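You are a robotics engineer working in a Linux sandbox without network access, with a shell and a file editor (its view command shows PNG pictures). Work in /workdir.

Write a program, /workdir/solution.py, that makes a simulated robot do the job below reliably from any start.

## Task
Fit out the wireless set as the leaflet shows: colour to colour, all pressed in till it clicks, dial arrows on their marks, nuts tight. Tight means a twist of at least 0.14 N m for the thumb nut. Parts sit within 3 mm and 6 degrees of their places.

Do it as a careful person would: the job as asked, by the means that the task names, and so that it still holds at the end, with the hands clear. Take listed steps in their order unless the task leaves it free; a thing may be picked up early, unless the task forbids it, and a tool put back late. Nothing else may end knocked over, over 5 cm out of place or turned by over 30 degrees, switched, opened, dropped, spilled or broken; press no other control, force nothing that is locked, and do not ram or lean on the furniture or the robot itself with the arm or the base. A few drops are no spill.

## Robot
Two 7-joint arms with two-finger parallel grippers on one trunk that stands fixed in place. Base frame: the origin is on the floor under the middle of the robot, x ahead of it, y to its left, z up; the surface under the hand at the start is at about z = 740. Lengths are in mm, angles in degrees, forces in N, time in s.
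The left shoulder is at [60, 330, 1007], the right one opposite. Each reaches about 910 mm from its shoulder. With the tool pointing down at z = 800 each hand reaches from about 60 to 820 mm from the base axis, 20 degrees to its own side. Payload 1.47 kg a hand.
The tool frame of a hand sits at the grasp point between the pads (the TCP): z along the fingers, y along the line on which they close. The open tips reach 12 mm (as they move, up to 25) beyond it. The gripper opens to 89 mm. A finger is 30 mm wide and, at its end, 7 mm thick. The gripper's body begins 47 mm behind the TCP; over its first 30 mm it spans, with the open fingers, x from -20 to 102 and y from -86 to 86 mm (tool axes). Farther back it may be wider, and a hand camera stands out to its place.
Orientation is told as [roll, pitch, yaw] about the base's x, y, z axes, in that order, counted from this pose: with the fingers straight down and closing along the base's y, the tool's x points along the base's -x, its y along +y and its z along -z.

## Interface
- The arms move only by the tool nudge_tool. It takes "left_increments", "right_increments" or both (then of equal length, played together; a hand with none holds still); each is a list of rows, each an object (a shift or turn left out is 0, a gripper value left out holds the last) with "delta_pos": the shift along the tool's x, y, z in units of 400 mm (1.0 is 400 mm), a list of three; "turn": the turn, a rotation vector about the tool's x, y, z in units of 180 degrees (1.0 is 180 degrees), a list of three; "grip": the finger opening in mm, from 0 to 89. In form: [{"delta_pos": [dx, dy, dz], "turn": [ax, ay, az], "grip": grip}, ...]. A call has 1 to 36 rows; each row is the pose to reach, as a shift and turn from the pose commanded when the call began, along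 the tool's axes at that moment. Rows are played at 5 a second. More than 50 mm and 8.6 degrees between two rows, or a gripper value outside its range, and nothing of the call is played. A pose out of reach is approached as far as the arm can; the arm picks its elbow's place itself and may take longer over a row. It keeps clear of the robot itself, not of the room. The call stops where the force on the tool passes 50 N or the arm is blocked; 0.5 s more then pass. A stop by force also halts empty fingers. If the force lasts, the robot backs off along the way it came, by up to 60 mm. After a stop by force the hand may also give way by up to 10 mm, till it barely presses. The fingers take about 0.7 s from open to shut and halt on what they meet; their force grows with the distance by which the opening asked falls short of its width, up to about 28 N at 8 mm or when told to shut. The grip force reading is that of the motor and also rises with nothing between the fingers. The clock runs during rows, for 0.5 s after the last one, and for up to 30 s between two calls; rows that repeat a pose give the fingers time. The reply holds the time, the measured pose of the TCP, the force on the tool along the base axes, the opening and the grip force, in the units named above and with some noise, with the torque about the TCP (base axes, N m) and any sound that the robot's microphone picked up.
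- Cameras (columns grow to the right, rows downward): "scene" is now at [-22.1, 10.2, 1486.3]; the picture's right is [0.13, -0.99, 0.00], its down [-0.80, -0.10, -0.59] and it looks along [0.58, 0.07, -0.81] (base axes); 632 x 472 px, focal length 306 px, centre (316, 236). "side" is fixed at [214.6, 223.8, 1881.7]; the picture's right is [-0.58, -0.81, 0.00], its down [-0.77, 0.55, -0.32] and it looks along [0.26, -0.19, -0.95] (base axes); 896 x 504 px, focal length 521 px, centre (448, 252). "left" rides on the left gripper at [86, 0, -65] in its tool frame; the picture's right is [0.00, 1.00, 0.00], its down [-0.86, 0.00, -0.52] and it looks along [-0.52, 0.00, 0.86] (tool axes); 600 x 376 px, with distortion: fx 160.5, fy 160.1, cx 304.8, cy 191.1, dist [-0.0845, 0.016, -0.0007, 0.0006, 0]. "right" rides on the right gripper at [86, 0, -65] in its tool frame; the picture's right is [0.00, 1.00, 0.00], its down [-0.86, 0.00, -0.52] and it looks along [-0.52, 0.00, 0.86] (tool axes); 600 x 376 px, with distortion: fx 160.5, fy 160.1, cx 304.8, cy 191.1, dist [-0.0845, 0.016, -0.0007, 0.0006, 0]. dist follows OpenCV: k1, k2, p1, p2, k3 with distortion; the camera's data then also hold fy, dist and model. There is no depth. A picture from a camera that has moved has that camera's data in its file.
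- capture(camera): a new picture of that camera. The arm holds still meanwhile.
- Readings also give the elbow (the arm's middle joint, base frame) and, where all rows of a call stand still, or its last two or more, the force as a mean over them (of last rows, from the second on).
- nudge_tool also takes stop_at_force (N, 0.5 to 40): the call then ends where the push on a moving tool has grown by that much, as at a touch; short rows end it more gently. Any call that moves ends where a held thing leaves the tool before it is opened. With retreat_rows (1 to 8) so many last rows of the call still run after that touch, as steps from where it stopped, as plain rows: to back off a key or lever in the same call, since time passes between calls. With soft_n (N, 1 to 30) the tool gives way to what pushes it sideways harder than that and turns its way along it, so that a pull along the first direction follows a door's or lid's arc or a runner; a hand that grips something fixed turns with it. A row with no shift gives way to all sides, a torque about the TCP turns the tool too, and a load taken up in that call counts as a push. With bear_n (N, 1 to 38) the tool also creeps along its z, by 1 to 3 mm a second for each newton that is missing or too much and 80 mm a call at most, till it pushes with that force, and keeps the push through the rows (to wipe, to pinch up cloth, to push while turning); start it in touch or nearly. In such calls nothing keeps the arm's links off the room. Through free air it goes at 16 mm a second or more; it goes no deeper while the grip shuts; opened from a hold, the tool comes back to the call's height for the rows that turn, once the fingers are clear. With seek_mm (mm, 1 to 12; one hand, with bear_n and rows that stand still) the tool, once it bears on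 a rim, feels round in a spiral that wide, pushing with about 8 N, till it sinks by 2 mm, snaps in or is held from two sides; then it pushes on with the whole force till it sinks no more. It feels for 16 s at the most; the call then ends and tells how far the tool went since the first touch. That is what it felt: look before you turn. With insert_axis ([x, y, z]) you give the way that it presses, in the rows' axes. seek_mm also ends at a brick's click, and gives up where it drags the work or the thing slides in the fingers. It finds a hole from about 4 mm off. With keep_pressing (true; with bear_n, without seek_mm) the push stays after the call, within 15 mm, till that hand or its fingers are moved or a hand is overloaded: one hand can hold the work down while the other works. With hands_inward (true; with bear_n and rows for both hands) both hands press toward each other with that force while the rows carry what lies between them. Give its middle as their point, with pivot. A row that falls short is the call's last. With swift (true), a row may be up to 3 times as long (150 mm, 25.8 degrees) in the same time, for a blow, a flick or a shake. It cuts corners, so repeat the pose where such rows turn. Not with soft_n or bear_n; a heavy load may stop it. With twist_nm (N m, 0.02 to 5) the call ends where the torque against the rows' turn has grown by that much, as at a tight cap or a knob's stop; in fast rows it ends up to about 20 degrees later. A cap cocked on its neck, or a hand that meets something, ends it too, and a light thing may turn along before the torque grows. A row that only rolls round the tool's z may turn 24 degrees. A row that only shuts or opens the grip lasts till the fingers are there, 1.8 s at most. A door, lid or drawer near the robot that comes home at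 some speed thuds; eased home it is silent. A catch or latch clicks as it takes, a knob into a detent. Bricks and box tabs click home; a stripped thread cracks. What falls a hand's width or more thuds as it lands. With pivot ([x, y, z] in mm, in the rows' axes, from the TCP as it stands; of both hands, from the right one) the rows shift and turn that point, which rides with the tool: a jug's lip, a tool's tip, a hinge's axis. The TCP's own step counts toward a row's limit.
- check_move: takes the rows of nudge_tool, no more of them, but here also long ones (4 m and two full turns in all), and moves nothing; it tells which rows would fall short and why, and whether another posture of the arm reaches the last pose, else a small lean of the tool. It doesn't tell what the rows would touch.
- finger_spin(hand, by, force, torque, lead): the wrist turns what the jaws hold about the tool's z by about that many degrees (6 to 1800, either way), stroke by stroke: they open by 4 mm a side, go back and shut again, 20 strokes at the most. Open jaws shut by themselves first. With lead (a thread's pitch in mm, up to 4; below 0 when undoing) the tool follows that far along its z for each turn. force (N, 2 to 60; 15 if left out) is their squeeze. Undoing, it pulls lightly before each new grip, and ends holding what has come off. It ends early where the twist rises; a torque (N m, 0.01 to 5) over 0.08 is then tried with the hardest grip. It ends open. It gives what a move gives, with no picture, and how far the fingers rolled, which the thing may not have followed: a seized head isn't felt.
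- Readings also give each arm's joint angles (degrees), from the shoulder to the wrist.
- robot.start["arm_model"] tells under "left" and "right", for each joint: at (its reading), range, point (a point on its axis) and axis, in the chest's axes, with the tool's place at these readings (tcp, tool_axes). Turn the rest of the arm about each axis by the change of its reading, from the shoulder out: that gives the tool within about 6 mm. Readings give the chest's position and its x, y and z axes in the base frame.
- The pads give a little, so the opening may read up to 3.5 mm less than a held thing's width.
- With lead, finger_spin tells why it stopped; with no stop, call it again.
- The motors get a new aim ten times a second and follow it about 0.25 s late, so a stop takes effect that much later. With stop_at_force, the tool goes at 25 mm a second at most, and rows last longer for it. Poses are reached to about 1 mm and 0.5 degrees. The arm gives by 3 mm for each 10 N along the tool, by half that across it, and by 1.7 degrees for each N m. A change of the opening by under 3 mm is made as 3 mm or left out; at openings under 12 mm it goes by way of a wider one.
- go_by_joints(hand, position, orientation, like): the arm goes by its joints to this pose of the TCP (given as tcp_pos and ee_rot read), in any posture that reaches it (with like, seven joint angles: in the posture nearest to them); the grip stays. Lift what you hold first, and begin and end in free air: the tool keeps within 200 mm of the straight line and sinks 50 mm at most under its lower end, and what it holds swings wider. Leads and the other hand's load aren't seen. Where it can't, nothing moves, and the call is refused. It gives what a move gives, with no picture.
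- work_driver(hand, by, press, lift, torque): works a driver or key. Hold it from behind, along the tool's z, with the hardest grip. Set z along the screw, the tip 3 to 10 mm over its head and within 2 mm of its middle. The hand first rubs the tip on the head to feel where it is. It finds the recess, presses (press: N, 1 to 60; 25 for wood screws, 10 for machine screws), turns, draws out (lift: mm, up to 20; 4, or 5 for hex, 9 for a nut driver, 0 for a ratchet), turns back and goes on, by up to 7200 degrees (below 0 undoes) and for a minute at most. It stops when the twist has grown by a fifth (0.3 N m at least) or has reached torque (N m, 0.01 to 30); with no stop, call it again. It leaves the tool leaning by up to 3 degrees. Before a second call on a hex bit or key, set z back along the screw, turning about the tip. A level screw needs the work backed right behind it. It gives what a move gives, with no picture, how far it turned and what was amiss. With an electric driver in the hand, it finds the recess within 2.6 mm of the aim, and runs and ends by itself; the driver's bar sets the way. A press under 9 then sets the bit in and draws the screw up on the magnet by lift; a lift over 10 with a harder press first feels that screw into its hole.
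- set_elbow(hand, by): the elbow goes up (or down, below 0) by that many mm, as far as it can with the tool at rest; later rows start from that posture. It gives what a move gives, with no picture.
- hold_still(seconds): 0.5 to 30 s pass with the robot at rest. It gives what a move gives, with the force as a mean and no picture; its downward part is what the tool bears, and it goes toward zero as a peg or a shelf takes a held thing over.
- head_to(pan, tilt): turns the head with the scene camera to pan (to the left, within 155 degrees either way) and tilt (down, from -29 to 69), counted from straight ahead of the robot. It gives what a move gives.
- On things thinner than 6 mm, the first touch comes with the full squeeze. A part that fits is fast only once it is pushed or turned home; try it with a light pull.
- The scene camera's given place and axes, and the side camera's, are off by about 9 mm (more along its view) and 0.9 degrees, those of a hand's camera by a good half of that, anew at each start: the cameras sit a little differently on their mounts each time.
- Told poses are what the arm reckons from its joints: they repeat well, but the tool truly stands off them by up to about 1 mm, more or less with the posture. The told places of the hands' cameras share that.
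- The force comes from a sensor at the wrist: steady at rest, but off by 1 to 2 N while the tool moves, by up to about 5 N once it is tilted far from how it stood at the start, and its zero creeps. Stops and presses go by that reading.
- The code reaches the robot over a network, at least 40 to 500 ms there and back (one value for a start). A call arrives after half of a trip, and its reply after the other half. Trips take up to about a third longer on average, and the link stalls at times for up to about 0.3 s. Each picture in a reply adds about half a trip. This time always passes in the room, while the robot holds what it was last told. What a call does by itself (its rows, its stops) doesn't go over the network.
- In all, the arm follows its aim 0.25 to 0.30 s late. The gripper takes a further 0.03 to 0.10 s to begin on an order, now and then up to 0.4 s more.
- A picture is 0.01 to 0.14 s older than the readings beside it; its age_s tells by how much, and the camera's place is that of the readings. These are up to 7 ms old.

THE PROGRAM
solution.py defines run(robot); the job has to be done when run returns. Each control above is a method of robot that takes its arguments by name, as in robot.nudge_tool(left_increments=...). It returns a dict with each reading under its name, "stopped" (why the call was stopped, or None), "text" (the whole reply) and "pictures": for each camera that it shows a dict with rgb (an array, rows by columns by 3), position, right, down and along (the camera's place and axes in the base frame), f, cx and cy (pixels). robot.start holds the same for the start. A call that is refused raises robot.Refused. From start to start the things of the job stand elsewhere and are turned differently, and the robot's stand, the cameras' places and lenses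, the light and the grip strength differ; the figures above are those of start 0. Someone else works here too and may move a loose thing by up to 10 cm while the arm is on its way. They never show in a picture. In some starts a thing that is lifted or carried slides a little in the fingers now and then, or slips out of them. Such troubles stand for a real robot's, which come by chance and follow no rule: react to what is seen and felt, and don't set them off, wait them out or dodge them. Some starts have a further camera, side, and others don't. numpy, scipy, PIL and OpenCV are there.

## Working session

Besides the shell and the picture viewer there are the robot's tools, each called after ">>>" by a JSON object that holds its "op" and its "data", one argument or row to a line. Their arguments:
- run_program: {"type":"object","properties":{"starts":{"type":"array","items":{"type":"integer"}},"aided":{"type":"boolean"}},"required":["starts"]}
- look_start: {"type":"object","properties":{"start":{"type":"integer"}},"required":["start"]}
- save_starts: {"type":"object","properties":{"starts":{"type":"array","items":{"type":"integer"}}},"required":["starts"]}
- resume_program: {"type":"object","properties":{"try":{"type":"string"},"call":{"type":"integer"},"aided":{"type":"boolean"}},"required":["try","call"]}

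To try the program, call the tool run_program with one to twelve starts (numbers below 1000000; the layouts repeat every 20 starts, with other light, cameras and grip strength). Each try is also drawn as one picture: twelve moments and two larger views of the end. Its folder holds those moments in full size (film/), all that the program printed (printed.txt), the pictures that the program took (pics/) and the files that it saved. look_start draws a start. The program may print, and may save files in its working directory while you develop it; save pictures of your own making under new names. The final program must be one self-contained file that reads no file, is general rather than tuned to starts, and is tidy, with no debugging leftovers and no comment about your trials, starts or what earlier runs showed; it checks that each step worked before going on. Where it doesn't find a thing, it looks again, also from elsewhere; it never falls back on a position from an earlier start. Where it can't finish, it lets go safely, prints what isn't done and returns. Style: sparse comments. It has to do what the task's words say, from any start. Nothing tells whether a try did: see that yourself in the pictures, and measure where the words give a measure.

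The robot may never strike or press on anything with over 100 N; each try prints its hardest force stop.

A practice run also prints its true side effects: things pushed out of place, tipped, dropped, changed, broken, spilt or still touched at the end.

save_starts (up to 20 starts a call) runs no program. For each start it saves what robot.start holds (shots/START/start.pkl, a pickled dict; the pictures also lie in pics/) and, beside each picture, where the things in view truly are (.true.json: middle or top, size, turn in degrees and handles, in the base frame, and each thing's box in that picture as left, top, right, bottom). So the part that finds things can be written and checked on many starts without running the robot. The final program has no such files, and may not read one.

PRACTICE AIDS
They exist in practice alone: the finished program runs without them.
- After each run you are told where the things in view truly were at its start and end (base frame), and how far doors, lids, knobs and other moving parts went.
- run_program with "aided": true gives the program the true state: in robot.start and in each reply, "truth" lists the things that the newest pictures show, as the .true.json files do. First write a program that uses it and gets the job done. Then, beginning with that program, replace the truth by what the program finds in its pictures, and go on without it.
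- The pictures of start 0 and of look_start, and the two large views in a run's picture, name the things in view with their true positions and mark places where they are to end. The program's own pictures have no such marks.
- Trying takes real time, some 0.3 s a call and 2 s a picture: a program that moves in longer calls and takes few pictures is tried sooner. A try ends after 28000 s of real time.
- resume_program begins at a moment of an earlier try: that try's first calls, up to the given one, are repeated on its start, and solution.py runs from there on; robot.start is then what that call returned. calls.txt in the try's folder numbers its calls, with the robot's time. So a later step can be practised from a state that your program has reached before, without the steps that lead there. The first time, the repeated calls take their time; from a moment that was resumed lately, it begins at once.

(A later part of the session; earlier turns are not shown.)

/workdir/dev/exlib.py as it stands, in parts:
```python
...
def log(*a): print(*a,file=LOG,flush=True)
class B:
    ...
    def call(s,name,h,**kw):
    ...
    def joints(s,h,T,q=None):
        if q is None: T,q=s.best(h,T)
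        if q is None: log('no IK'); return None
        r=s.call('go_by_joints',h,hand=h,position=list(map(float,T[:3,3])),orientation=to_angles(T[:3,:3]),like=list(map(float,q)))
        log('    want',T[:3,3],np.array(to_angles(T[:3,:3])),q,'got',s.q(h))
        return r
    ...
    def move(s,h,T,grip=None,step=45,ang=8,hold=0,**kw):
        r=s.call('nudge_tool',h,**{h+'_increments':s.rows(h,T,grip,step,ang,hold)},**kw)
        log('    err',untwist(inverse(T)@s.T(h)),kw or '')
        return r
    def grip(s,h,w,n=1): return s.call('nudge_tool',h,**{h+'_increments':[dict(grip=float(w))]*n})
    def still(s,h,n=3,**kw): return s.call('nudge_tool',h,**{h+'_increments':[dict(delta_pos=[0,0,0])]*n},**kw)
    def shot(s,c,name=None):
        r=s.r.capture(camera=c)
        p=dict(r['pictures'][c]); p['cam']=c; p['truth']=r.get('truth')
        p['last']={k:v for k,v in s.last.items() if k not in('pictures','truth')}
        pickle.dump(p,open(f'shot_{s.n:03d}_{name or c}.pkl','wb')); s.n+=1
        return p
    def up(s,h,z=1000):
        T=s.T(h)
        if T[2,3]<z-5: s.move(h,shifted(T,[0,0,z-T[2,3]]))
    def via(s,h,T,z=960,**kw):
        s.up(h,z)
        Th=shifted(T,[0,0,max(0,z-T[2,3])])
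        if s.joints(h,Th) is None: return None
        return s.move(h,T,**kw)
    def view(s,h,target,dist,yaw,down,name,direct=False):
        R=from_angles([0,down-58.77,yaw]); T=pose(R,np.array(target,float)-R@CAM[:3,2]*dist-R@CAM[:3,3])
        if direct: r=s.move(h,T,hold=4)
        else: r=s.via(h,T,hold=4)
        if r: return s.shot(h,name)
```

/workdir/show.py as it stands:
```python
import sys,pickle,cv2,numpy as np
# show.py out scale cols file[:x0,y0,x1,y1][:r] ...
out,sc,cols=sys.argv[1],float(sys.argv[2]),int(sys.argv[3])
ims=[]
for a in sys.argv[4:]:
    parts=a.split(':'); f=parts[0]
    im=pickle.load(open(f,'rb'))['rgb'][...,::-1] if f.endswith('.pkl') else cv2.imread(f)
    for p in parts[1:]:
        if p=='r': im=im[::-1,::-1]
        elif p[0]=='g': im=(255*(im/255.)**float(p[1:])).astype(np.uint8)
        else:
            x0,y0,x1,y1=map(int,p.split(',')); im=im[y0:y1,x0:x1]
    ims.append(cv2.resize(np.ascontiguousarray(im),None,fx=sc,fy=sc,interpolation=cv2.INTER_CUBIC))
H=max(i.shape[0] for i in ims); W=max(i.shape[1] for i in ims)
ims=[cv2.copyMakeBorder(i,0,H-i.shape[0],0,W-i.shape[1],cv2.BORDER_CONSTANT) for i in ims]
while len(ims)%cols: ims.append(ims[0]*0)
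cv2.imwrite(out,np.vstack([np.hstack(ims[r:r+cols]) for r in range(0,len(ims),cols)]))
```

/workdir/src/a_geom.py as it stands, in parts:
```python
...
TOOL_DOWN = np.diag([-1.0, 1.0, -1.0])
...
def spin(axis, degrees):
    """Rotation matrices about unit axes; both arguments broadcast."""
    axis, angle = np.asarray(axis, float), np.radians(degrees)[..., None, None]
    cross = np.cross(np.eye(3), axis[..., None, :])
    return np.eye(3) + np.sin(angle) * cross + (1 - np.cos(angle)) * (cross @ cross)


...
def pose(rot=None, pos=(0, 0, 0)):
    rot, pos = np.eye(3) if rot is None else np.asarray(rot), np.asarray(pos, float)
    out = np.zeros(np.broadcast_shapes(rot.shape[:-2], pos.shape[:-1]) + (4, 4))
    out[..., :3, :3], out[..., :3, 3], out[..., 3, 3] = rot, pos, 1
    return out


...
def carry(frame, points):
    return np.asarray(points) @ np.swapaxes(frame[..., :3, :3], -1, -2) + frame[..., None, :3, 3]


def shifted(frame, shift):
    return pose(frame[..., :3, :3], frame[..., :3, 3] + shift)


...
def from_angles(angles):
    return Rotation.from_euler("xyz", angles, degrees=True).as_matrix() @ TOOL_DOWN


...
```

View /workdir/v/a.png

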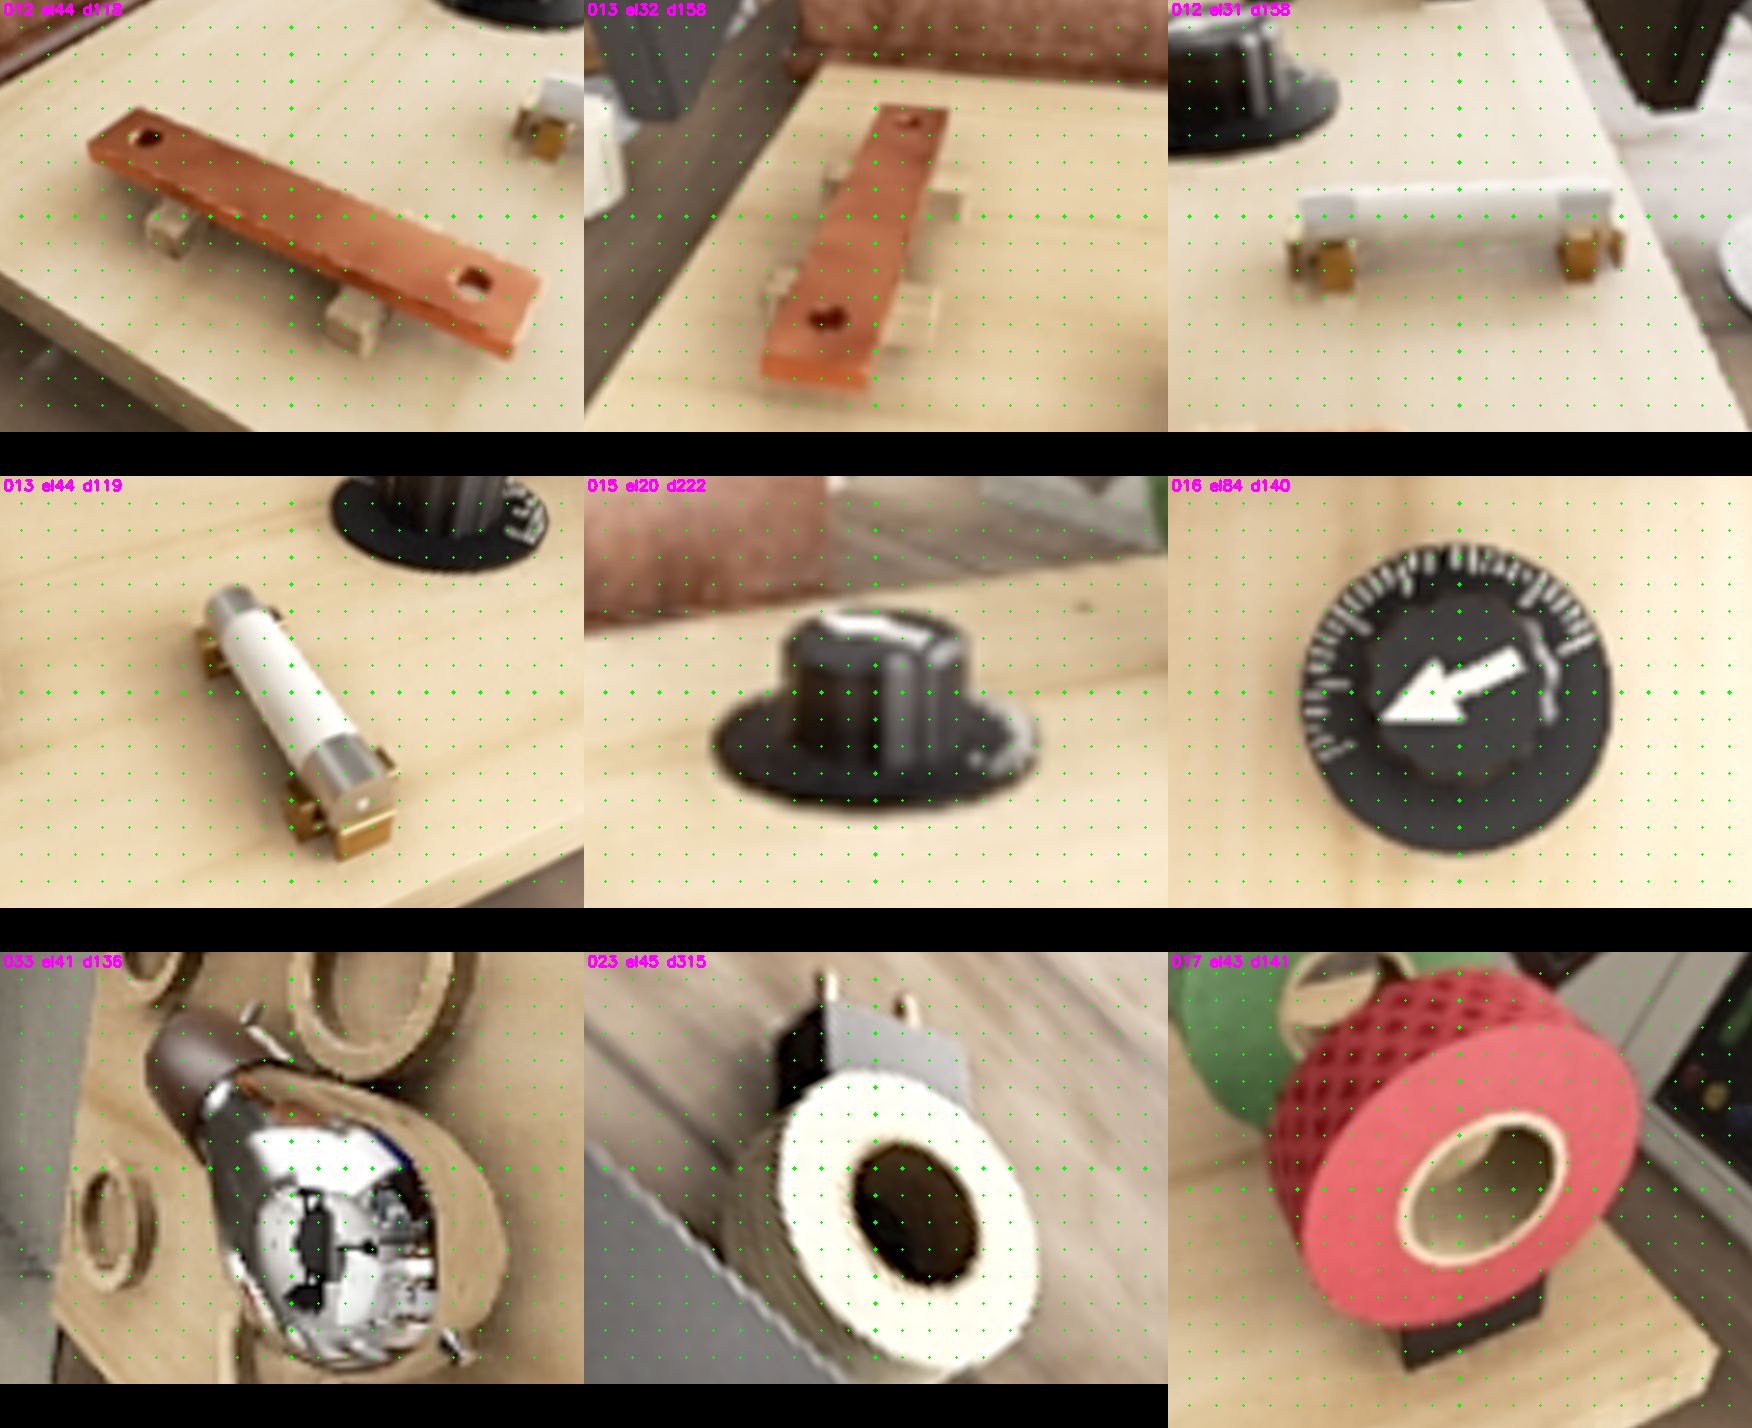

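```bash
cd /workdir; cat >> dev/exlib.py <<'EOF'
import os
def claim(n=20):
    for k in range(n):
        try: os.close(os.open(f'/tmp/claim_{k}',os.O_CREAT|os.O_EXCL)); log('EXP',k,time.strftime('%X')); return k
        except FileExistsError: pass
F=pose(spin(Z,89.65),[507.9,53.2,0])
def W(*p): return carry(F,[p])[0]
def down(p,yaw=0,pitch=0): return pose(spin(Z,yaw)@from_angles([0,pitch,0]),p)
def fetch(b,h,T,w0,w1,lift=60):
    b.via(h,shifted(T,-40*T[:3,2]),grip=w0,z=900); b.move(h,T,stop_at_force=8); b.grip(h,w1); b.still(h); b.shot(h,'grasped')
    b.move(h,shifted(b.T(h),[0,0,8]),step=2);b.move(h,shifted(b.T(h),[0,0,lift])); b.still(h); b.shot(h,'held')
def over(b,h,T,gap=20):
    b.via(h,shifted(T,[0,0,gap]),z=920,hold=2); b.move(h,shifted(T,[0,0,gap]),hold=2); b.shot(h,'over')
def leave(b,h,w,name):
    b.shot(h,name); b.grip(h,w); b.move(h,shifted(b.T(h),-45*b.T(h)[:3,2]),hold=2); b.shot(h,name)
EOF
cat > dev/ex3.py <<'EOF'
def exp0(b):
    h='right'
    b.move('left',pose(TOOL_DOWN,[330,480,1080]))
    log('TIPS')
    b.via(h,down([660,-100,785],90),grip=89,z=900)
    for w in (89,60,25,0):
        b.move(h,down([660,-100,772],90),grip=w,hold=2); b.shot(h,'w'); b.move(h,down([660,-100,745],90),stop_at_force=3,step=2); b.still(h)
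    log('LINK')
    fetch(b,h,down([440,-250,790],90),40,0)
    T=down(W(125,5,827+25.5)+[1,1,0],89.65); over(b,h,T,25)
    b.move(h,T,stop_at_force=3,step=2)
    b.still(h,3,bear_n=8,seek_mm=3); b.still(h); leave(b,h,35,'link')
    log('CART')
    fetch(b,h,down([504,-305,785],90),36,0)
    T=down(W(25,5,826+19),89.65); over(b,h,T,15)
    b.move(h,shifted(T,[0,0,-5]),stop_at_force=3,step=2)
    for f in (8,15,25): b.still(h,5,bear_n=f)
    leave(b,h,30,'cart')
def exp1(b):
    h='right'
    b.move('left',pose(TOOL_DOWN,[330,480,1080]))
    log('DIAL')
    fetch(b,h,down([578,-248,756+7+24],24),55,0)
    T=down(W(25,-75,820+7+24)+[1,-1,0],150); over(b,h,T,22)
    b.move(h,shifted(T,[0,0,-3]),stop_at_force=3,step=2)
    b.still(h,3,bear_n=12,seek_mm=3); b.still(h); b.still(h,5,bear_n=25)
    b.move(h,pose(spin(Z,30)@b.T(h)[:3,:3],b.T(h)[:3,3]),twist_nm=0.2,ang=3)
    b.move(h,shifted(b.T(h),[0,0,12]),stop_at_force=3,step=1); b.still(h); b.still(h,5,bear_n=25)
    leave(b,h,50,'dial')
    log('COIL')
    fetch(b,h,down([680,-312,815],0),40,0)
    T=down(W(-95,5,831+815-756),-0.35); over(b,h,T,20)
    b.move(h,shifted(T,[0,0,-3]),stop_at_force=3,step=2)
    b.still(h,3,bear_n=12,seek_mm=3); b.still(h); b.still(h,5,bear_n=25); leave(b,h,40,'coil')
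    log('NUT')
    b.up(h,1000); b.joints(h,pose(TOOL_DOWN,[330,-420,1080])); h='left'
    fetch(b,h,down([365,408,740+4+25],-90),45,0)
    T=down(W(160,5,844+4+25)+[.7,.7,0],-90); over(b,h,T,8)
    b.move(h,shifted(T,[0,0,-8]),stop_at_force=3,step=2); b.still(h); b.shot(h,'nut')
    b.still(h,3,bear_n=5,seek_mm=2); b.shot(h,'nut')
    for i in range(3):
        b.call('finger_spin',h,hand=h,by=1800,lead=2,torque=0.2); b.shot(h,'nut')
def exp2(b):
    Rr=np.c_[Z,-X,Y]; Rr=np.c_[Z,np.cross(Y,Z),Y]; Rl=np.c_[-X,np.cross(-Y,-X),-Y]
    c=np.array([420,40,1000.])
    b.joints('left',pose(Rl,c+[0,170,0])); b.joints('right',pose(Rr,c-[0,25,0]))
    b.grip('right',24); b.shot('scene'); b.shot('left'); b.shot('right')
    b.grip('left',50)
    for d in (80,50,35,26,20,10):
        b.move('left',pose(Rl,c+[0,d,0]),stop_at_force=5); b.shot('left')
    b.shot('scene')
    b.move('left',pose(Rl,c+[0,170,0]))
    log('PERP')
    for Rl in (down(c,-90)[:3,:3],down(c,180)[:3,:3]):
        b.joints('left',pose(Rl,c+[0,30,150])); b.grip('left',50)
        for d in (80,50,30,15):
            b.move('left',pose(Rl,c+[0,20,d]),stop_at_force=5)
        b.shot('scene'); b.shot('left')
        b.move('left',pose(Rl,c+[0,30,150]))
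    log('LOOK')
    Rl=down(c,-90,31.2)[:3,:3]
    for w in (89,45,14):
        b.grip('right',w)
        b.view('left',c-[0,70,0],190,180,90,'grip',w!=89)
    b.move('right',pose(spin(Y,-90)@Rr,c-[0,25,0])); b.shot('left','grip')
    for w in (45,89):
        b.grip('right',w,3); b.shot('left','grip')
def run(robot):
    globals()['exp%d'%claim()](B(robot)); log('END',time.strftime('%X'))
EOF
rm -f /tmp/claim_*; cat src/a_geom.py src/b_kin.py dev/exlib.py dev/ex3.py > solution.py
```

```text
(no output)
```

>>> {"op": "run_program", "data": {
  "starts": [0,20,40]
}}

```text
start 0: the program ran to its end; ended at 103 s after 66 calls; force stops 5, the hardest at 86 N; side effects: none; picture: runs/005_start0/film.png
truly, at the start (base frame, mm): wireless case middle [508.0, 53.0, 792.0], turned 90.0 degrees; copper link middle [440.0, -250.0, 766.0], turned -90.0 degrees; thumb nut middle [365.0, 408.0, 747.0], turned 150.0 degrees; thumb nut middle [611.0, 492.0, 763.0], turned -133.0 degrees; resistor cartridge middle [504.0, -305.0, 766.0], turned -90.0 degrees; small knob middle [356.0, -215.0, 751.0], turned -126.0 degrees; small knob middle [366.0, -330.0, 751.0], turned 70.0 degrees; tuning dial middle [578.0, -248.0, 767.0], turned 24.0 degrees; tuning dial middle [511.0, -394.0, 751.0], turned 64.0 degrees; red plug middle [512.0, 601.0, 747.0], turned 6.0 degrees; yellow plug middle [439.0, 574.0, 747.0], turned 122.0 degrees; blue plug middle [552.0, 255.0, 747.0], turned -94.0 degrees; green coil middle [680.0, -250.0, 792.0], turned -90.0 degrees; red coil middle [680.0, -312.0, 788.0], turned -90.0 degrees; cream coil middle [714.0, 98.0, 749.0], turned 29.0 degrees; silver valve middle [594.0, 405.0, 775.0], turned -72.0 degrees
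truly, at the end (base frame, mm): wireless case middle [508.0, 53.0, 792.0], turned 90.0 degrees; copper link middle [503.0, 179.0, 829.0], turned -90.0 degrees; thumb nut middle [365.0, 408.0, 747.0], turned 150.0 degrees; thumb nut middle [611.0, 492.0, 763.0], turned -133.0 degrees; resistor cartridge middle [503.0, 79.0, 831.0], turned -90.0 degrees; small knob middle [356.0, -215.0, 751.0], turned -126.0 degrees; small knob middle [366.0, -330.0, 751.0], turned 70.0 degrees; tuning dial middle [578.0, -248.0, 767.0], turned 24.0 degrees; tuning dial middle [511.0, -394.0, 751.0], turned 64.0 degrees; red plug middle [512.0, 601.0, 747.0], turned 6.0 degrees; yellow plug middle [439.0, 574.0, 747.0], turned 122.0 degrees; blue plug middle [552.0, 255.0, 747.0], turned -94.0 degrees; green coil middle [680.0, -250.0, 792.0], turned -90.0 degrees; red coil middle [680.0, -312.0, 788.0], turned -90.0 degrees; cream coil middle [714.0, 98.0, 749.0], turned 29.0 degrees; silver valve middle [594.0, 405.0, 775.0], turned -72.0 degrees

start 20: the program ran to its end; ended at 82 s after 53 calls; force stops 1, the hardest at 62 N; side effects: none; picture: runs/005_start20/film.png
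truly, at the start (base frame, mm): wireless case middle [508.0, 53.0, 792.0], turned 90.0 degrees; copper link middle [440.0, -250.0, 766.0], turned -90.0 degrees; thumb nut middle [365.0, 408.0, 747.0], turned 150.0 degrees; thumb nut middle [611.0, 492.0, 763.0], turned -133.0 degrees; resistor cartridge middle [504.0, -305.0, 766.0], turned -90.0 degrees; small knob middle [356.0, -215.0, 751.0], turned -126.0 degrees; small knob middle [366.0, -330.0, 751.0], turned 70.0 degrees; tuning dial middle [578.0, -248.0, 767.0], turned 24.0 degrees; tuning dial middle [511.0, -394.0, 751.0], turned 64.0 degrees; red plug middle [512.0, 601.0, 747.0], turned 6.0 degrees; yellow plug middle [439.0, 574.0, 747.0], turned 122.0 degrees; blue plug middle [552.0, 255.0, 747.0], turned -94.0 degrees; green coil middle [680.0, -250.0, 792.0], turned -90.0 degrees; red coil middle [680.0, -312.0, 788.0], turned -90.0 degrees; cream coil middle [714.0, 98.0, 749.0], turned 29.0 degrees; silver valve middle [594.0, 405.0, 775.0], turned -72.0 degrees
truly, at the end (base frame, mm): wireless case middle [508.0, 53.0, 792.0], turned 90.0 degrees; copper link middle [440.0, -250.0, 766.0], turned -90.0 degrees; thumb nut middle [365.0, 408.0, 747.0], turned 150.0 degrees; thumb nut middle [611.0, 492.0, 763.0], turned -133.0 degrees; resistor cartridge middle [504.0, -305.0, 766.0], turned -90.0 degrees; small knob middle [356.0, -215.0, 751.0], turned -126.0 degrees; small knob middle [366.0, -330.0, 751.0], turned 70.0 degrees; tuning dial middle [578.0, -248.0, 767.0], turned 24.0 degrees; tuning dial middle [511.0, -394.0, 751.0], turned 64.0 degrees; red plug middle [512.0, 601.0, 747.0], turned 6.0 degrees; yellow plug middle [439.0, 574.0, 747.0], turned 122.0 degrees; blue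 plug middle [552.0, 255.0, 747.0], turned -94.0 degrees; green coil middle [680.0, -250.0, 792.0], turned -90.0 degrees; red coil middle [680.0, -312.0, 788.0], turned -90.0 degrees; cream coil middle [714.0, 98.0, 749.0], turned 29.0 degrees; silver valve middle [594.0, 405.0, 775.0], turned -72.0 degrees

start 40: the program ran to its end; ended at 324 s after 80 calls; force stops 0; side effects: none; picture: runs/005_start40/film.png
truly, at the start (base frame, mm): wireless case middle [508.0, 53.0, 792.0], turned 90.0 degrees; copper link middle [440.0, -250.0, 766.0], turned -90.0 degrees; thumb nut middle [365.0, 408.0, 747.0], turned 150.0 degrees; thumb nut middle [611.0, 492.0, 763.0], turned -133.0 degrees; resistor cartridge middle [504.0, -305.0, 766.0], turned -90.0 degrees; small knob middle [356.0, -215.0, 751.0], turned -126.0 degrees; small knob middle [366.0, -330.0, 751.0], turned 70.0 degrees; tuning dial middle [578.0, -248.0, 767.0], turned 24.0 degrees; tuning dial middle [511.0, -394.0, 751.0], turned 64.0 degrees; red plug middle [512.0, 601.0, 747.0], turned 6.0 degrees; yellow plug middle [439.0, 574.0, 747.0], turned 122.0 degrees; blue plug middle [552.0, 255.0, 747.0], turned -94.0 degrees; green coil middle [680.0, -250.0, 792.0], turned -90.0 degrees; red coil middle [680.0, -312.0, 788.0], turned -90.0 degrees; cream coil middle [714.0, 98.0, 749.0], turned 29.0 degrees; silver valve middle [594.0, 405.0, 775.0], turned -72.0 degrees
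truly, at the end (base frame, mm): wireless case middle [508.0, 53.0, 792.0], turned 90.0 degrees; copper link middle [440.0, -250.0, 766.0], turned -90.0 degrees; thumb nut middle [504.0, 213.0, 839.0], turned 147.0 degrees; thumb nut middle [611.0, 492.0, 763.0], turned -133.0 degrees; resistor cartridge middle [503.0, -305.0, 766.0], turned -90.0 degrees; small knob middle [356.0, -215.0, 751.0], turned -126.0 degrees; small knob middle [366.0, -330.0, 751.0], turned 70.0 degrees; tuning dial middle [583.0, 78.0, 833.0], turned 177.0 degrees; tuning dial middle [511.0, -394.0, 751.0], turned 64.0 degrees; red plug middle [512.0, 601.0, 747.0], turned 6.0 degrees; yellow plug middle [439.0, 574.0, 747.0], turned 122.0 degrees; blue plug middle [552.0, 255.0, 747.0], turned -94.0 degrees; green coil middle [680.0, -250.0, 792.0], turned -90.0 degrees; red coil middle [502.0, -42.0, 863.0], turned -91.0 degrees; cream coil middle [714.0, 98.0, 749.0], turned 29.0 degrees; silver valve middle [594.0, 405.0, 775.0], turned -72.0 degrees
```

```bash
cd /workdir; for R in $(ls -d runs/* | tail -3); do echo $R; grep -E "^EXP|^END" $R/log.txt; done; cat > lg.sh <<'EOF'
#!/bin/bash
grep -vE "^    (want|err.*\] $)" $1/log.txt | sed -E 's/nudge_tool /n /; s/go_by_joints/J/; s/ (left|right) t=/ /; s/\| None \[\]//; s/ [0-9.]+s$//; s/, /,/g; s/ M \[[^]]*\]//; s/    err \[[^]]*\]/      ^/' | cut -c1-${2:-330}
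EOF
chmod +x lg.sh; ./lg.sh $(ls -d runs/* | tail -3 | head -1)
```

```text
runs/005_start0
EXP 0 07:59:59
END 08:03:10
runs/005_start20
EXP 2 07:59:59
END 08:01:41
runs/005_start40
EXP 1 07:59:59
END 08:09:46
EXP 0 07:59:59
  n 3.5 [330.7,479.4,1080.0] [0.0,0.0,0.1] F [0.1,-0.1,0.2] g 88.8 0.1 
TIPS
  J 9.1 [660.5,-99.7,900.3] [0.0,0.0,90.0] F [0.2,0.1,0.2] g 88.8 0.0 
  n 10.4 [659.5,-99.7,829.8] [0.5,0.0,90.1] F [0.8,-1.2,1.8] g 88.8 0.0 | stopped in row 3 (right hand): the force on the tool passed its limit at 86 N (the readings are from after the stop); the commanded pose is now the measured one ['stops so far: 1,the hardest at 86 N','stopped in row 3 (right hand): the force on the tool pa
  n 11.6 [659.9,-98.9,829.2] [1.7,0.0,90.3] F [-1.0,-0.9,2.1] g 88.8 0.2 | stopped in row 3 (right hand): the force on the tool passed its limit at 60 N (the readings are from after the stop); the commanded pose is now the measured one ['stops so far: 2,the hardest at 86 N','stopped in row 3 (right hand): the force on the tool p
  n 12.9 [660.2,-98.4,829.7] [1.2,0.0,90.4] F [-0.1,-0.5,0.8] g 88.8 0.1 | stopped in row 2 (right hand): the force on the tool changed by as much as was asked; the commanded pose now lies on the row's line,as far along as the tool got ['stops so far: 2,the hardest at 86 N',"stopped in row 2 (right hand): the force on the tool c
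      ^ {'stop_at_force': 3}
  n 14.2 [660.3,-98.5,829.8] [1.0,0.0,90.3] F [0.2,-0.1,0.2] g 88.8 0.0 | None ['stops so far: 2,the hardest at 86 N']
  n 15.3 [659.4,-97.9,826.6] [4.1,0.2,90.3] F [-4.4,1.2,2.4] g 86.5 5.1 | stopped in row 3 (right hand): the force on the tool passed its limit at 85 N (the readings are from after the stop); the commanded pose is now the measured one ['stops so far: 3,the hardest at 86 N','stopped in row 3 (right hand): the force on the tool pa
  n 16.8 [664.4,-98.6,832.2] [1.1,0.0,90.0] F [0.3,-0.4,1.0] g 83.2 0.4 | stopped in row 3 (right hand): the force on the tool changed by as much as was asked; the commanded pose now lies on the row's line,as far along as the tool got ['stops so far: 3,the hardest at 86 N',"stopped in row 3 (right hand): the force on the tool ch
      ^ {'stop_at_force': 3}
  n 18.1 [664.4,-98.6,832.2] [1.0,0.0,90.0] F [0.5,0.1,1.0] g 83.2 0.3 | None ['stops so far: 3,the hardest at 86 N']
  n 19.2 [660.0,-98.3,827.0] [3.9,0.4,90.3] F [-5.4,0.5,1.8] g 85.5 6.0 | stopped in row 3 (right hand): the force on the tool passed its limit at 84 N (the readings are from after the stop); the commanded pose is now the measured one ['stops so far: 4,the hardest at 86 N','stopped in row 3 (right hand): the force on the tool pa
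  n 20.6 [665.3,-98.4,832.4] [1.0,0.0,89.8] F [-0.2,-0.6,1.1] g 82.0 0.9 | stopped in row 3 (right hand): the force on the tool changed by as much as was asked; the commanded pose now lies on the row's line,as far along as the tool got ['stops so far: 4,the hardest at 86 N',"stopped in row 3 (right hand): the force on the tool c
      ^ {'stop_at_force': 3}
  n 21.9 [665.6,-98.3,832.5] [0.9,-0.1,89.8] F [0.0,-0.3,0.6] g 82.0 0.6 | None ['stops so far: 4,the hardest at 86 N']
  n 23.0 [667.9,-98.2,825.1] [0.5,-0.7,90.5] F [-0.6,-0.8,0.4] g 66.0 0.1 | stopped in row 3 (right hand): the force on the tool passed its limit at 64 N (the readings are from after the stop); the commanded pose is now the measured one ['stops so far: 5,the hardest at 86 N','stopped in row 3 (right hand): the force on the tool 
  n 24.4 [665.8,-97.9,829.8] [0.4,-0.8,90.5] F [0.2,0.1,0.3] g 66.8 0.5 | stopped in row 2 (right hand): the force on the tool changed by as much as was asked; the commanded pose now lies on the row's line,as far along as the tool got ['stops so far: 5,the hardest at 86 N',"stopped in row 2 (right hand): the force on the tool ch
      ^ {'stop_at_force': 3}
  n 25.6 [665.9,-97.9,829.9] [0.3,-0.8,90.5] F [0.3,-0.1,0.0] g 66.4 0.0 | None ['stops so far: 5,the hardest at 86 N']
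LINK
  n 26.9 [665.8,-97.5,900.5] [0.2,-0.8,90.5] F [0.2,-0.2,0.1] g 66.4 0.0 | None ['stops so far: 5,the hardest at 86 N']
  J 29.1 [439.0,-250.1,900.5] [-0.2,0.0,90.0] F [0.1,-0.2,-0.1] g 66.4 0.1 | None ['stops so far: 5,the hardest at 86 N']
  n 30.2 [441.1,-250.1,829.6] [0.2,0.1,90.0] F [0.3,-0.2,0.1] g 39.6 0.0 | None ['stops so far: 5,the hardest at 86 N']
  n 32.4 [439.7,-250.4,789.8] [0.2,0.1,90.0] F [0.5,-0.4,-0.2] g 39.6 0.1 | None ['stops so far: 5,the hardest at 86 N']
      ^ {'stop_at_force': 8}
  n 33.7 [439.6,-250.4,790.0] [0.2,0.1,90.0] F [0.2,-0.6,0.1] g 16.0 28.4 | None ['stops so far: 5,the hardest at 86 N']
  n 35.0 [439.7,-250.4,790.0] [0.1,0.1,90.0] F [0.5,-0.5,-0.1] g 16.0 28.3 | None ['stops so far: 5,the hardest at 86 N']
  n 36.9 [439.9,-249.4,798.0] [0.1,0.1,90.0] F [0.2,-0.1,-0.9] g 16.0 27.8 | None ['stops so far: 5,the hardest at 86 N']
  n 38.0 [439.9,-250.5,858.3] [0.1,0.1,90.0] F [0.4,0.4,-0.9] g 16.0 28.2 | None ['stops so far: 5,the hardest at 86 N']
  n 39.2 [439.1,-250.3,858.1] [0.2,0.1,90.0] F [0.2,-0.1,-0.9] g 16.0 27.9 | None ['stops so far: 5,the hardest at 86 N']
  n 40.5 [439.0,-250.3,920.2] [0.2,0.1,90.0] F [0.2,0.1,-0.9] g 16.0 27.7 | None ['stops so far: 5,the hardest at 86 N']
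  J 43.8 [504.4,178.2,919.4] [0.0,0.2,89.8] F [0.2,-0.1,-0.7] g 16.0 28.3 | None ['stops so far: 5,the hardest at 86 N']
  n 45.9 [505.3,180.8,878.1] [0.0,-0.3,89.7] F [0.5,-0.3,-1.0] g 16.0 28.0 | None ['stops so far: 5,the hardest at 86 N']
  n 47.2 [504.3,178.4,877.5] [-0.1,0.1,89.2] F [0.5,0.0,-0.9] g 16.0 28.2 | None ['stops so far: 5,the hardest at 86 N']
  n 49.4 [504.4,178.4,868.6] [-0.1,0.2,89.8] F [0.4,-0.3,-1.0] g 16.0 27.7 | stopped in row 7 (right hand): the force on the tool changed by as much as was asked; the commanded pose now lies on the row's line,as far along as the tool got ['stops so far: 5,the hardest at 86 N',"stopped in row 7 (right hand): the force on the tool
      ^ {'stop_at_force': 3}
  n 68.0 [503.0,178.7,851.8] [-0.8,0.2,89.4] F [5.5,-2.0,6.5] g 16.0 27.5 | None ['the right tool went since the first touch: [-1.6,0.2,-1.1]','stops so far: 5,the hardest at 86 N']
  n 69.3 [503.0,178.7,851.8] [-0.8,0.2,89.4] F [5.4,-1.9,6.5] g 16.0 28.0 | None ['stops so far: 5,the hardest at 86 N']
  n 71.0 [503.1,178.6,851.9] [-0.8,0.2,89.4] F [0.2,0.2,-0.1] g 35.2 0.1 | None ['stops so far: 5,the hardest at 86 N']
  n 72.3 [496.2,180.4,890.2] [-0.3,0.2,90.9] F [0.2,-0.1,-0.1] g 35.2 0.0 | None ['stops so far: 5,the hardest at 86 N']
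CART
  n 73.4 [496.1,179.9,899.4] [-0.3,0.3,90.9] F [0.0,0.0,-0.4] g 35.2 0.1 | None ['stops so far: 5,the hardest at 86 N']
  J 76.0 [503.5,-305.3,899.2] [0.2,-0.2,90.1] F [0.0,-0.2,-0.1] g 35.2 0.0 | None ['stops so far: 5,the hardest at 86 N']
  n 77.0 [504.9,-304.8,826.0] [-0.1,0.3,89.9] F [0.3,0.3,-0.5] g 35.2 0.0 | None ['stops so far: 5,the hardest at 86 N']
  n 79.4 [503.8,-305.2,784.2] [-0.1,-0.2,89.9] F [0.0,0.4,0.0] g 35.2 0.1 | None ['stops so far: 5,the hardest at 86 N']
      ^ {'stop_at_force': 8}
  n 80.4 [503.6,-305.3,784.5] [-0.1,-0.2,89.9] F [0.1,0.2,0.1] g 12.0 28.0 | None ['stops so far: 5,the hardest at 86 N']
  n 81.7 [503.5,-305.2,784.4] [-0.1,-0.2,89.9] F [0.1,0.1,0.2] g 12.0 28.4 | None ['stops so far: 5,the hardest at 86 N']
  n 83.4 [503.3,-305.3,792.8] [-0.1,-0.2,89.9] F [0.1,-0.1,-0.3] g 12.0 28.2 | None ['stops so far: 5,the hardest at 86 N']
  n 84.5 [503.6,-305.1,852.9] [-0.1,-0.2,89.9] F [0.1,0.1,-0.2] g 12.0 28.0 | None ['stops so far: 5,the hardest at 86 N']
  n 85.8 [503.7,-305.5,852.7] [-0.1,-0.2,89.9] F [0.2,-0.1,-0.1] g 11.6 28.1 | None ['stops so far: 5,the hardest at 86 N']
  n 87.1 [503.5,-305.3,919.9] [-0.1,-0.2,89.9] F [-0.3,0.1,-0.7] g 11.6 27.8 | None ['stops so far: 5,the hardest at 86 N']
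  J 89.4 [502.7,78.2,919.6] [0.0,0.0,89.6] F [0.1,0.2,0.0] g 11.6 27.7 | None ['stops so far: 5,the hardest at 86 N']
  n 90.9 [503.4,78.7,860.1] [0.0,0.0,89.6] F [-0.3,-0.2,-0.3] g 11.6 27.7 | None ['stops so far: 5,the hardest at 86 N']
  n 92.2 [503.6,77.6,860.0] [0.0,0.0,89.6] F [0.0,-0.1,-0.2] g 11.6 27.7 | None ['stops so far: 5,the hardest at 86 N']
  n 94.4 [503.2,78.2,852.4] [0.0,-0.1,89.6] F [0.4,0.1,0.2] g 11.6 28.0 | stopped in row 7 (right hand): the force on the tool changed by as much as was asked; the commanded pose now lies on the row's line,as far along as the tool got ['stops so far: 5,the hardest at 86 N',"stopped in row 7 (right hand): the force on the tool ch
      ^ {'stop_at_force': 3}
  n 96.0 [503.2,78.3,852.0] [-0.1,-0.2,89.6] F [-3.6,-3.6,8.2] g 11.6 27.8 | None ['stops so far: 5,the hardest at 86 N']
  n 97.7 [503.3,78.3,851.9] [-0.1,-0.4,89.6] F [-6.6,-6.3,14.4] g 11.6 27.7 | None ['stops so far: 5,the hardest at 86 N']
  n 99.4 [503.5,78.3,849.5] [-0.1,-0.7,89.6] F [-10.5,-9.9,21.7] g 11.6 27.4 | None ['stops so far: 5,the hardest at 86 N']
  n 101.5 [503.3,78.1,848.8] [-0.1,-0.8,89.5] F [-0.1,-0.2,0.0] g 29.6 0.0 | None ['stops so far: 5,the hardest at 86 N']
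  n 103.0 [503.3,77.9,880.9] [0.0,-0.1,89.7] F [-0.1,0.0,0.0] g 29.6 0.0 | None ['stops so far: 5,the hardest at 86 N']
END 08:03:10
```

```bash
cd /workdir; cat > lg.sh <<'EOF'
#!/bin/bash
grep -vE "^    (want|err.*\] $)" $1/log.txt | sed -E 's/nudge_tool /n /; s/go_by_joints/J/; s/ (left|right) t=/ /; s/\| None \[\]//; s/ [0-9.]+s$//; s/, /,/g; s/ M \[[^]]*\]//; s/    err \[[^]]*\]/      ^/; s/\| stopped in row ([0-9]+) \([a-z ]*\): the force on the tool changed by as much as was asked; the commanded pose now lies on the row.s line,as far along as the tool got/TOUCH/; s/["'"'"']stopped in row[^]]*\]/]/; s/\| None//' | cut -c1-${2:-330}
EOF
./lg.sh runs/005_start40 420| grep -v "^  J" | sed -n '8,200p'; ./lg.sh runs/005_start20 | head -42
```

```text
  n 17.2 [578.5,-247.6,786.4] [0.1,0.1,23.8] F [-0.2,0.0,0.0] g 34.8 27.2 
  n 19.4 [578.5,-247.8,794.2] [0.1,0.1,23.7] F [-0.1,0.4,-0.6] g 34.8 27.5 
  n 20.7 [578.3,-248.0,854.7] [0.1,0.1,23.8] F [-0.2,0.3,-0.8] g 34.8 27.3 
  n 22.1 [578.2,-248.2,854.6] [0.1,0.1,23.8] F [-0.1,0.4,-0.7] g 34.8 27.7 
  n 23.9 [577.6,-248.0,920.6] [0.1,0.1,23.8] F [-0.4,0.3,-0.6] g 34.8 27.4 
  n 28.3 [583.7,77.2,872.8] [0.3,0.0,150.2] F [-0.5,0.1,-0.4] g 34.8 27.8 
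  n 29.7 [584.8,77.1,873.2] [-0.1,-0.2,149.7] F [-0.4,0.3,-0.5] g 34.8 27.1 
  n 32.8 [583.3,76.8,861.7] [-0.2,0.0,150.1] F [-1.2,1.7,0.0] g 34.8 28.2 TOUCH []
      ^ {'stop_at_force': 3}
  n 45.2 [582.3,79.0,851.6] [0.8,1.1,149.4] F [-0.9,0.2,1.4] g 34.8 28.0 | stopped in row 3 (right hand): it sank and bears again,or is held from two sides; the commanded pose is now the measured one ['the right tool went since the first touch: [-0.3,1.1,0.0]',]
  n 46.7 [582.3,79.0,851.6] [0.8,1.1,149.4] F [0.0,-0.5,0.7] g 34.8 27.7 
  n 48.5 [582.5,78.9,850.2] [0.7,1.3,149.3] F [-11.4,-8.8,23.9] g 34.8 27.5 
  n 53.6 [582.7,78.5,848.8] [0.6,1.3,179.0] F [-11.4,-9.8,21.7] g 34.8 27.2 
      ^ {'twist_nm': 0.2}
  n 56.8 [582.7,78.5,849.0] [0.7,1.2,179.2] F [-3.6,-4.1,6.3] g 34.8 27.7 
      ^ {'stop_at_force': 3}
  n 58.3 [582.7,78.5,849.0] [0.7,1.2,179.2] F [-3.7,-4.2,6.4] g 34.8 27.8 
  n 60.1 [582.7,78.5,848.8] [0.6,1.3,179.2] F [-13.1,-11.4,24.5] g 34.8 27.5 
  n 62.7 [582.6,78.4,848.9] [0.5,1.3,179.2] F [-0.4,0.1,-0.4] g 50.0 0.0 
  n 64.2 [582.0,79.8,876.8] [0.6,1.1,179.2] F [0.0,0.3,0.2] g 50.0 0.1 
COIL
  n 65.7 [581.8,79.5,899.3] [0.7,1.1,179.1] F [-0.5,0.1,-0.3] g 50.0 0.0 
  n 70.6 [678.9,-312.3,854.4] [0.1,0.0,0.1] F [-0.3,0.5,0.1] g 40.0 0.0 
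  n 73.0 [680.1,-312.3,814.6] [0.1,0.1,0.1] F [-0.5,0.5,0.0] g 40.0 0.1 
      ^ {'stop_at_force': 8}
  n 74.4 [680.4,-312.0,815.1] [-0.4,-0.1,0.1] F [-0.3,0.6,0.2] g 18.8 27.4 
  n 75.9 [680.4,-312.0,815.1] [-0.4,-0.1,0.1] F [-0.3,0.4,0.3] g 18.8 28.8 
  n 78.2 [680.8,-311.9,823.3] [-0.4,0.0,0.1] F [0.0,0.1,-0.8] g 18.8 28.3 
  n 79.6 [680.1,-312.2,883.6] [-0.4,-0.1,0.1] F [0.1,0.1,-0.6] g 18.8 27.9 
  n 81.1 [680.1,-312.2,883.1] [-0.4,0.0,0.1] F [0.2,0.1,-0.7] g 18.8 27.5 
  n 82.8 [680.9,-311.8,920.7] [-0.4,-0.1,0.1] F [0.1,0.7,-0.2] g 18.8 28.2 
  n 91.3 [502.4,-42.2,909.8] [0.0,0.3,0.0] F [-0.2,0.3,-0.8] g 18.8 28.0 
  n 92.7 [502.4,-42.4,909.8] [0.0,-0.2,-0.6] F [0.0,0.4,-0.6] g 18.8 27.9 
  n 95.6 [502.4,-41.5,899.5] [0.0,-0.2,-0.6] F [-0.3,-0.1,-0.8] g 18.8 28.4 TOUCH []
      ^ {'stop_at_force': 3}
  n 107.8 [502.4,-41.9,890.6] [0.6,-0.3,-0.8] F [-0.7,0.4,0.7] g 18.8 27.6 | stopped in row 3 (right hand): it sank and bears again,or is held from two sides; the commanded pose is now the measured one ['the right tool went since the first touch: [-0.3,-0.3,-1.1]','heard: snap',]
  n 109.3 [502.4,-41.9,890.6] [0.6,-0.3,-0.8] F [-0.1,0.7,0.1] g 18.8 27.8 
  n 111.1 [502.5,-41.9,890.5] [0.5,-0.3,-0.9] F [-11.0,-6.7,24.2] g 18.8 27.7 
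  n 113.9 [502.4,-41.9,890.5] [0.5,-0.3,-0.9] F [-0.5,0.2,0.3] g 39.6 0.1 
  n 115.4 [502.5,-42.3,921.5] [0.5,-0.3,-0.9] F [0.0,0.2,0.3] g 39.6 0.1 
NUT
  n 117.1 [502.2,-42.7,998.5] [0.5,-0.3,-0.9] F [-0.1,0.2,-0.2] g 39.6 0.1 
  n 132.3 [364.6,408.2,809.0] [-0.1,0.0,-90.0] F [-0.2,0.3,0.1] g 45.2 0.0 
  n 134.8 [366.1,407.7,769.4] [-0.1,0.0,-90.0] F [0.0,-0.3,-0.3] g 45.2 0.0 
      ^ {'stop_at_force': 8}
  n 136.2 [366.0,407.7,769.4] [-0.1,0.0,-90.0] F [0.0,-0.3,-0.1] g 21.2 27.2 
  n 137.7 [366.1,407.7,769.4] [-0.1,0.0,-90.0] F [0.2,-0.4,-0.3] g 21.2 28.1 
  n 139.8 [365.6,407.8,776.8] [0.0,0.0,-90.0] F [0.1,0.0,-0.5] g 21.2 27.7 
  n 141.1 [365.0,407.7,836.6] [-0.1,0.1,-90.0] F [0.1,0.0,-0.8] g 21.2 28.1 
  n 142.5 [365.5,407.6,837.1] [-0.1,0.0,-90.0] F [0.0,0.1,-0.7] g 21.2 27.9 
  n 144.3 [365.2,407.4,920.4] [0.0,0.0,-89.9] F [0.2,0.1,-0.6] g 21.2 27.8 
  n 148.0 [503.8,215.1,880.2] [-0.3,-0.4,-90.0] F [0.1,0.0,-0.2] g 21.2 28.1 
  n 149.5 [504.9,212.7,881.5] [0.2,0.1,-90.0] F [0.0,-0.2,-0.5] g 21.2 27.9 
  n 152.3 [504.3,213.4,871.1] [0.1,0.1,-90.0] F [0.0,-0.7,-0.4] g 21.2 28.4 TOUCH []
      ^ {'stop_at_force': 3}
  n 153.8 [504.3,213.4,871.2] [0.1,0.1,-90.0] F [-0.5,-0.7,-0.6] g 21.2 27.6 
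  n 172.1 [503.8,213.4,865.1] [0.2,-0.5,-88.6] F [0.1,-1.2,4.0] g 20.8 27.3  ['the left tool went since the first touch: [-0.1,0.3,-0.7]']
  finger_spin 234.1 [504.0,213.3,861.7] [-0.1,0.5,20.2] F [0.0,-0.2,-0.1] g 32.0 0.0  ['fingers rolled: 1150.0','strokes: 7']
  finger_spin 311.3 [503.9,213.8,859.4] [0.6,0.4,133.9] F [0.1,-0.3,-0.3] g 32.0 0.1 | the twist at the wrist rose to the torque asked for ['fingers rolled: 1003.0','strokes: 8','stopped: the twist at the wrist rose to the torque asked for']
  finger_spin 323.4 [504.1,213.6,859.5] [0.3,0.4,128.0] F [0.3,-0.2,-0.3] g 32.4 0.0 | the twist at the wrist rose to the torque asked for ['fingers rolled: 1.0','strokes: 2','stopped: the twist at the wrist rose to the torque asked for']
END 08:09:46
EXP 2 07:59:59
  J 6.1 [420.4,210.1,999.6] [-90.2,0.0,-0.1] F [1.3,-0.9,2.1] g 88.8 0.0 
  J 9.8 [419.6,14.5,999.7] [-58.3,89.9,-148.2] F [-1.4,-1.8,-0.7] g 88.8 0.1 
  n 11.5 [419.6,14.7,999.7] [-56.0,89.9,-145.9] F [-1.2,-1.8,-0.3] g 24.0 0.0 
  n 14.6 [420.5,210.0,999.7] [-90.2,-0.1,-0.1] F [1.2,-0.7,2.3] g 50.0 0.1 
  n 19.1 [418.9,119.2,999.8] [-89.8,0.0,-0.2] F [1.4,-0.5,2.3] g 50.0 0.1 
      ^ {'stop_at_force': 5}
  n 21.7 [420.8,90.8,1000.3] [-89.8,-0.1,0.3] F [1.5,-0.4,2.2] g 50.0 0.0 
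      ^ {'stop_at_force': 5}
  n 23.8 [420.2,75.2,999.9] [-90.3,0.4,0.2] F [1.5,-0.9,2.1] g 50.0 0.1 
      ^ {'stop_at_force': 5}
  n 25.7 [420.4,65.1,999.8] [-89.8,0.0,-0.3] F [1.4,-0.3,2.3] g 50.0 0.1 
      ^ {'stop_at_force': 5}
  n 27.3 [419.7,60.6,1000.1] [-90.3,0.0,0.3] F [1.5,-0.6,2.2] g 50.0 0.0 
      ^ {'stop_at_force': 5}
  n 29.2 [418.9,50.0,1000.2] [-89.8,0.0,-0.3] F [1.5,-0.6,2.1] g 50.0 0.1 
      ^ {'stop_at_force': 5}
  n 32.0 [420.3,209.5,999.9] [-90.1,0.0,0.3] F [1.1,-0.7,2.4] g 50.0 0.1 
PERP
  J 34.6 [420.5,70.3,1150.5] [0.1,-0.1,-89.9] F [-0.3,0.2,0.1] g 50.0 0.0 
  n 35.7 [420.3,70.3,1150.2] [0.0,-0.2,-89.9] F [0.0,0.2,-0.1] g 50.0 0.0 
  n 39.4 [419.8,59.7,1079.8] [0.0,0.3,-89.9] F [-0.3,0.1,0.1] g 50.0 0.1 
      ^ {'stop_at_force': 5}
  n 41.5 [420.1,59.8,1050.1] [0.0,-0.1,-89.9] F [-0.2,-0.3,0.3] g 50.0 0.1 
      ^ {'stop_at_force': 5}
  n 43.2 [420.1,60.1,1029.4] [-0.1,-0.1,-90.4] F [-0.3,-0.2,0.3] g 50.0 0.0 
      ^ {'stop_at_force': 5}
  n 44.6 [419.7,60.1,1015.4] [0.0,-0.1,-90.0] F [-0.1,-0.1,0.0] g 50.0 0.2 
      ^ {'stop_at_force': 5}
  n 47.2 [419.6,70.0,1150.2] [0.2,0.1,-89.9] F [-0.2,-0.1,-0.4] g 50.0 0.0 
  J 50.2 [419.7,70.1,1149.8] [0.0,0.0,179.8] F [-0.3,0.0,0.1] g 50.0 0.2 
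  n 51.4 [419.6,70.2,1149.8] [0.0,0.0,179.9] F [-0.2,0.1,0.2] g 50.0 0.1 
  n 55.1 [420.3,59.7,1080.8] [-0.1,0.0,179.9] F [-0.4,-0.1,0.0] g 50.0 0.0 
      ^ {'stop_at_force': 5}
  n 57.2 [420.4,59.8,1049.6] [-0.1,0.0,-179.6] F [-0.1,0.0,-0.2] g 50.0 0.1 
      ^ {'stop_at_force': 5}
  n 59.0 [420.2,59.1,1037.9] [0.1,0.1,179.9] F [-0.3,0.0,1.1] g 50.0 0.5 | stopped in row 1 (left hand): the force on the tool changed by as much as was asked (hand on the other arm); the commanded pose now lies on the row's line,as far along as the tool got []
      ^ {'stop_at_force': 5}
  n 60.5 [420.0,59.7,1036.2] [0.4,0.3,179.8] F [-0.1,-0.9,1.5] g 50.0 0.5 | stopped in row 1 (left hand): the force on the tool changed by as much as was asked (hand on the other arm); the commanded pose now lies on the row's line,as far along as the tool got []
      ^ {'stop_at_force': 5}
  n 63.1 [420.1,70.4,1150.0] [-0.2,-0.2,-179.8] F [-0.6,0.4,0.0] g 50.0 0.0 
LOOK
```

```bash
cd /workdir; ls runs/005_start0/*.pkl runs/005_start40/*.pkl runs/005_start20/*.pkl | xargs -n1 basename | sed 's/shot_//; s/.pkl//' | tr '\n' ' '; A=runs/005_start0; B=runs/005_start40; C=220,150,390,290:r
python3 show.py v/a.png 2.4 4 $A/shot_005*:$C $A/shot_006*:$C $A/shot_008*:$C $A/shot_010*:$C $A/shot_011*:$C $A/shot_013*:$C $B/shot_001*:$C $B/shot_004*:$C $B/shot_006*:$C $B/shot_007*:$C $B/shot_011*:$C $B/shot_012*:$C; D=runs/005_start20;  python3 show.py v/b.png 1.6 3 $(ls $D/*grip.pkl | sed 's/$/:130,60,480,330/')
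```

```text
000_w 001_w 002_w 003_w 004_grasped 005_held 006_over 007_link 008_link 009_grasped 010_held 011_over 012_cart 013_cart 000_scene 001_left 002_right 003_left 004_left 005_left 006_left 007_left 008_left 009_scene 010_scene 011_left 012_scene 013_left 014_grip 015_grip 016_grip 017_grip 018_grip 000_grasped 001_held 002_over 003_dial 004_dial 005_grasped 006_held 007_over 008_coil 009_coil 010_grasped 011_held 012_over 013_nut 014_nut 015_nut 016_nut 017_nut [ WARN:0@0.007] global loadsave.cpp:275 findDecoder imread_('runs/005_start0/shot_005*'): can't open/read file: check file path/integrity
Traceback (most recent call last):
  File "/workdir/show.py", line 12, in <module>
    x0,y0,x1,y1=map(int,p.split(',')); im=im[y0:y1,x0:x1]
                                          ~~^^^^^^^^^^^^^
TypeError: 'NoneType' object is not subscriptable
```

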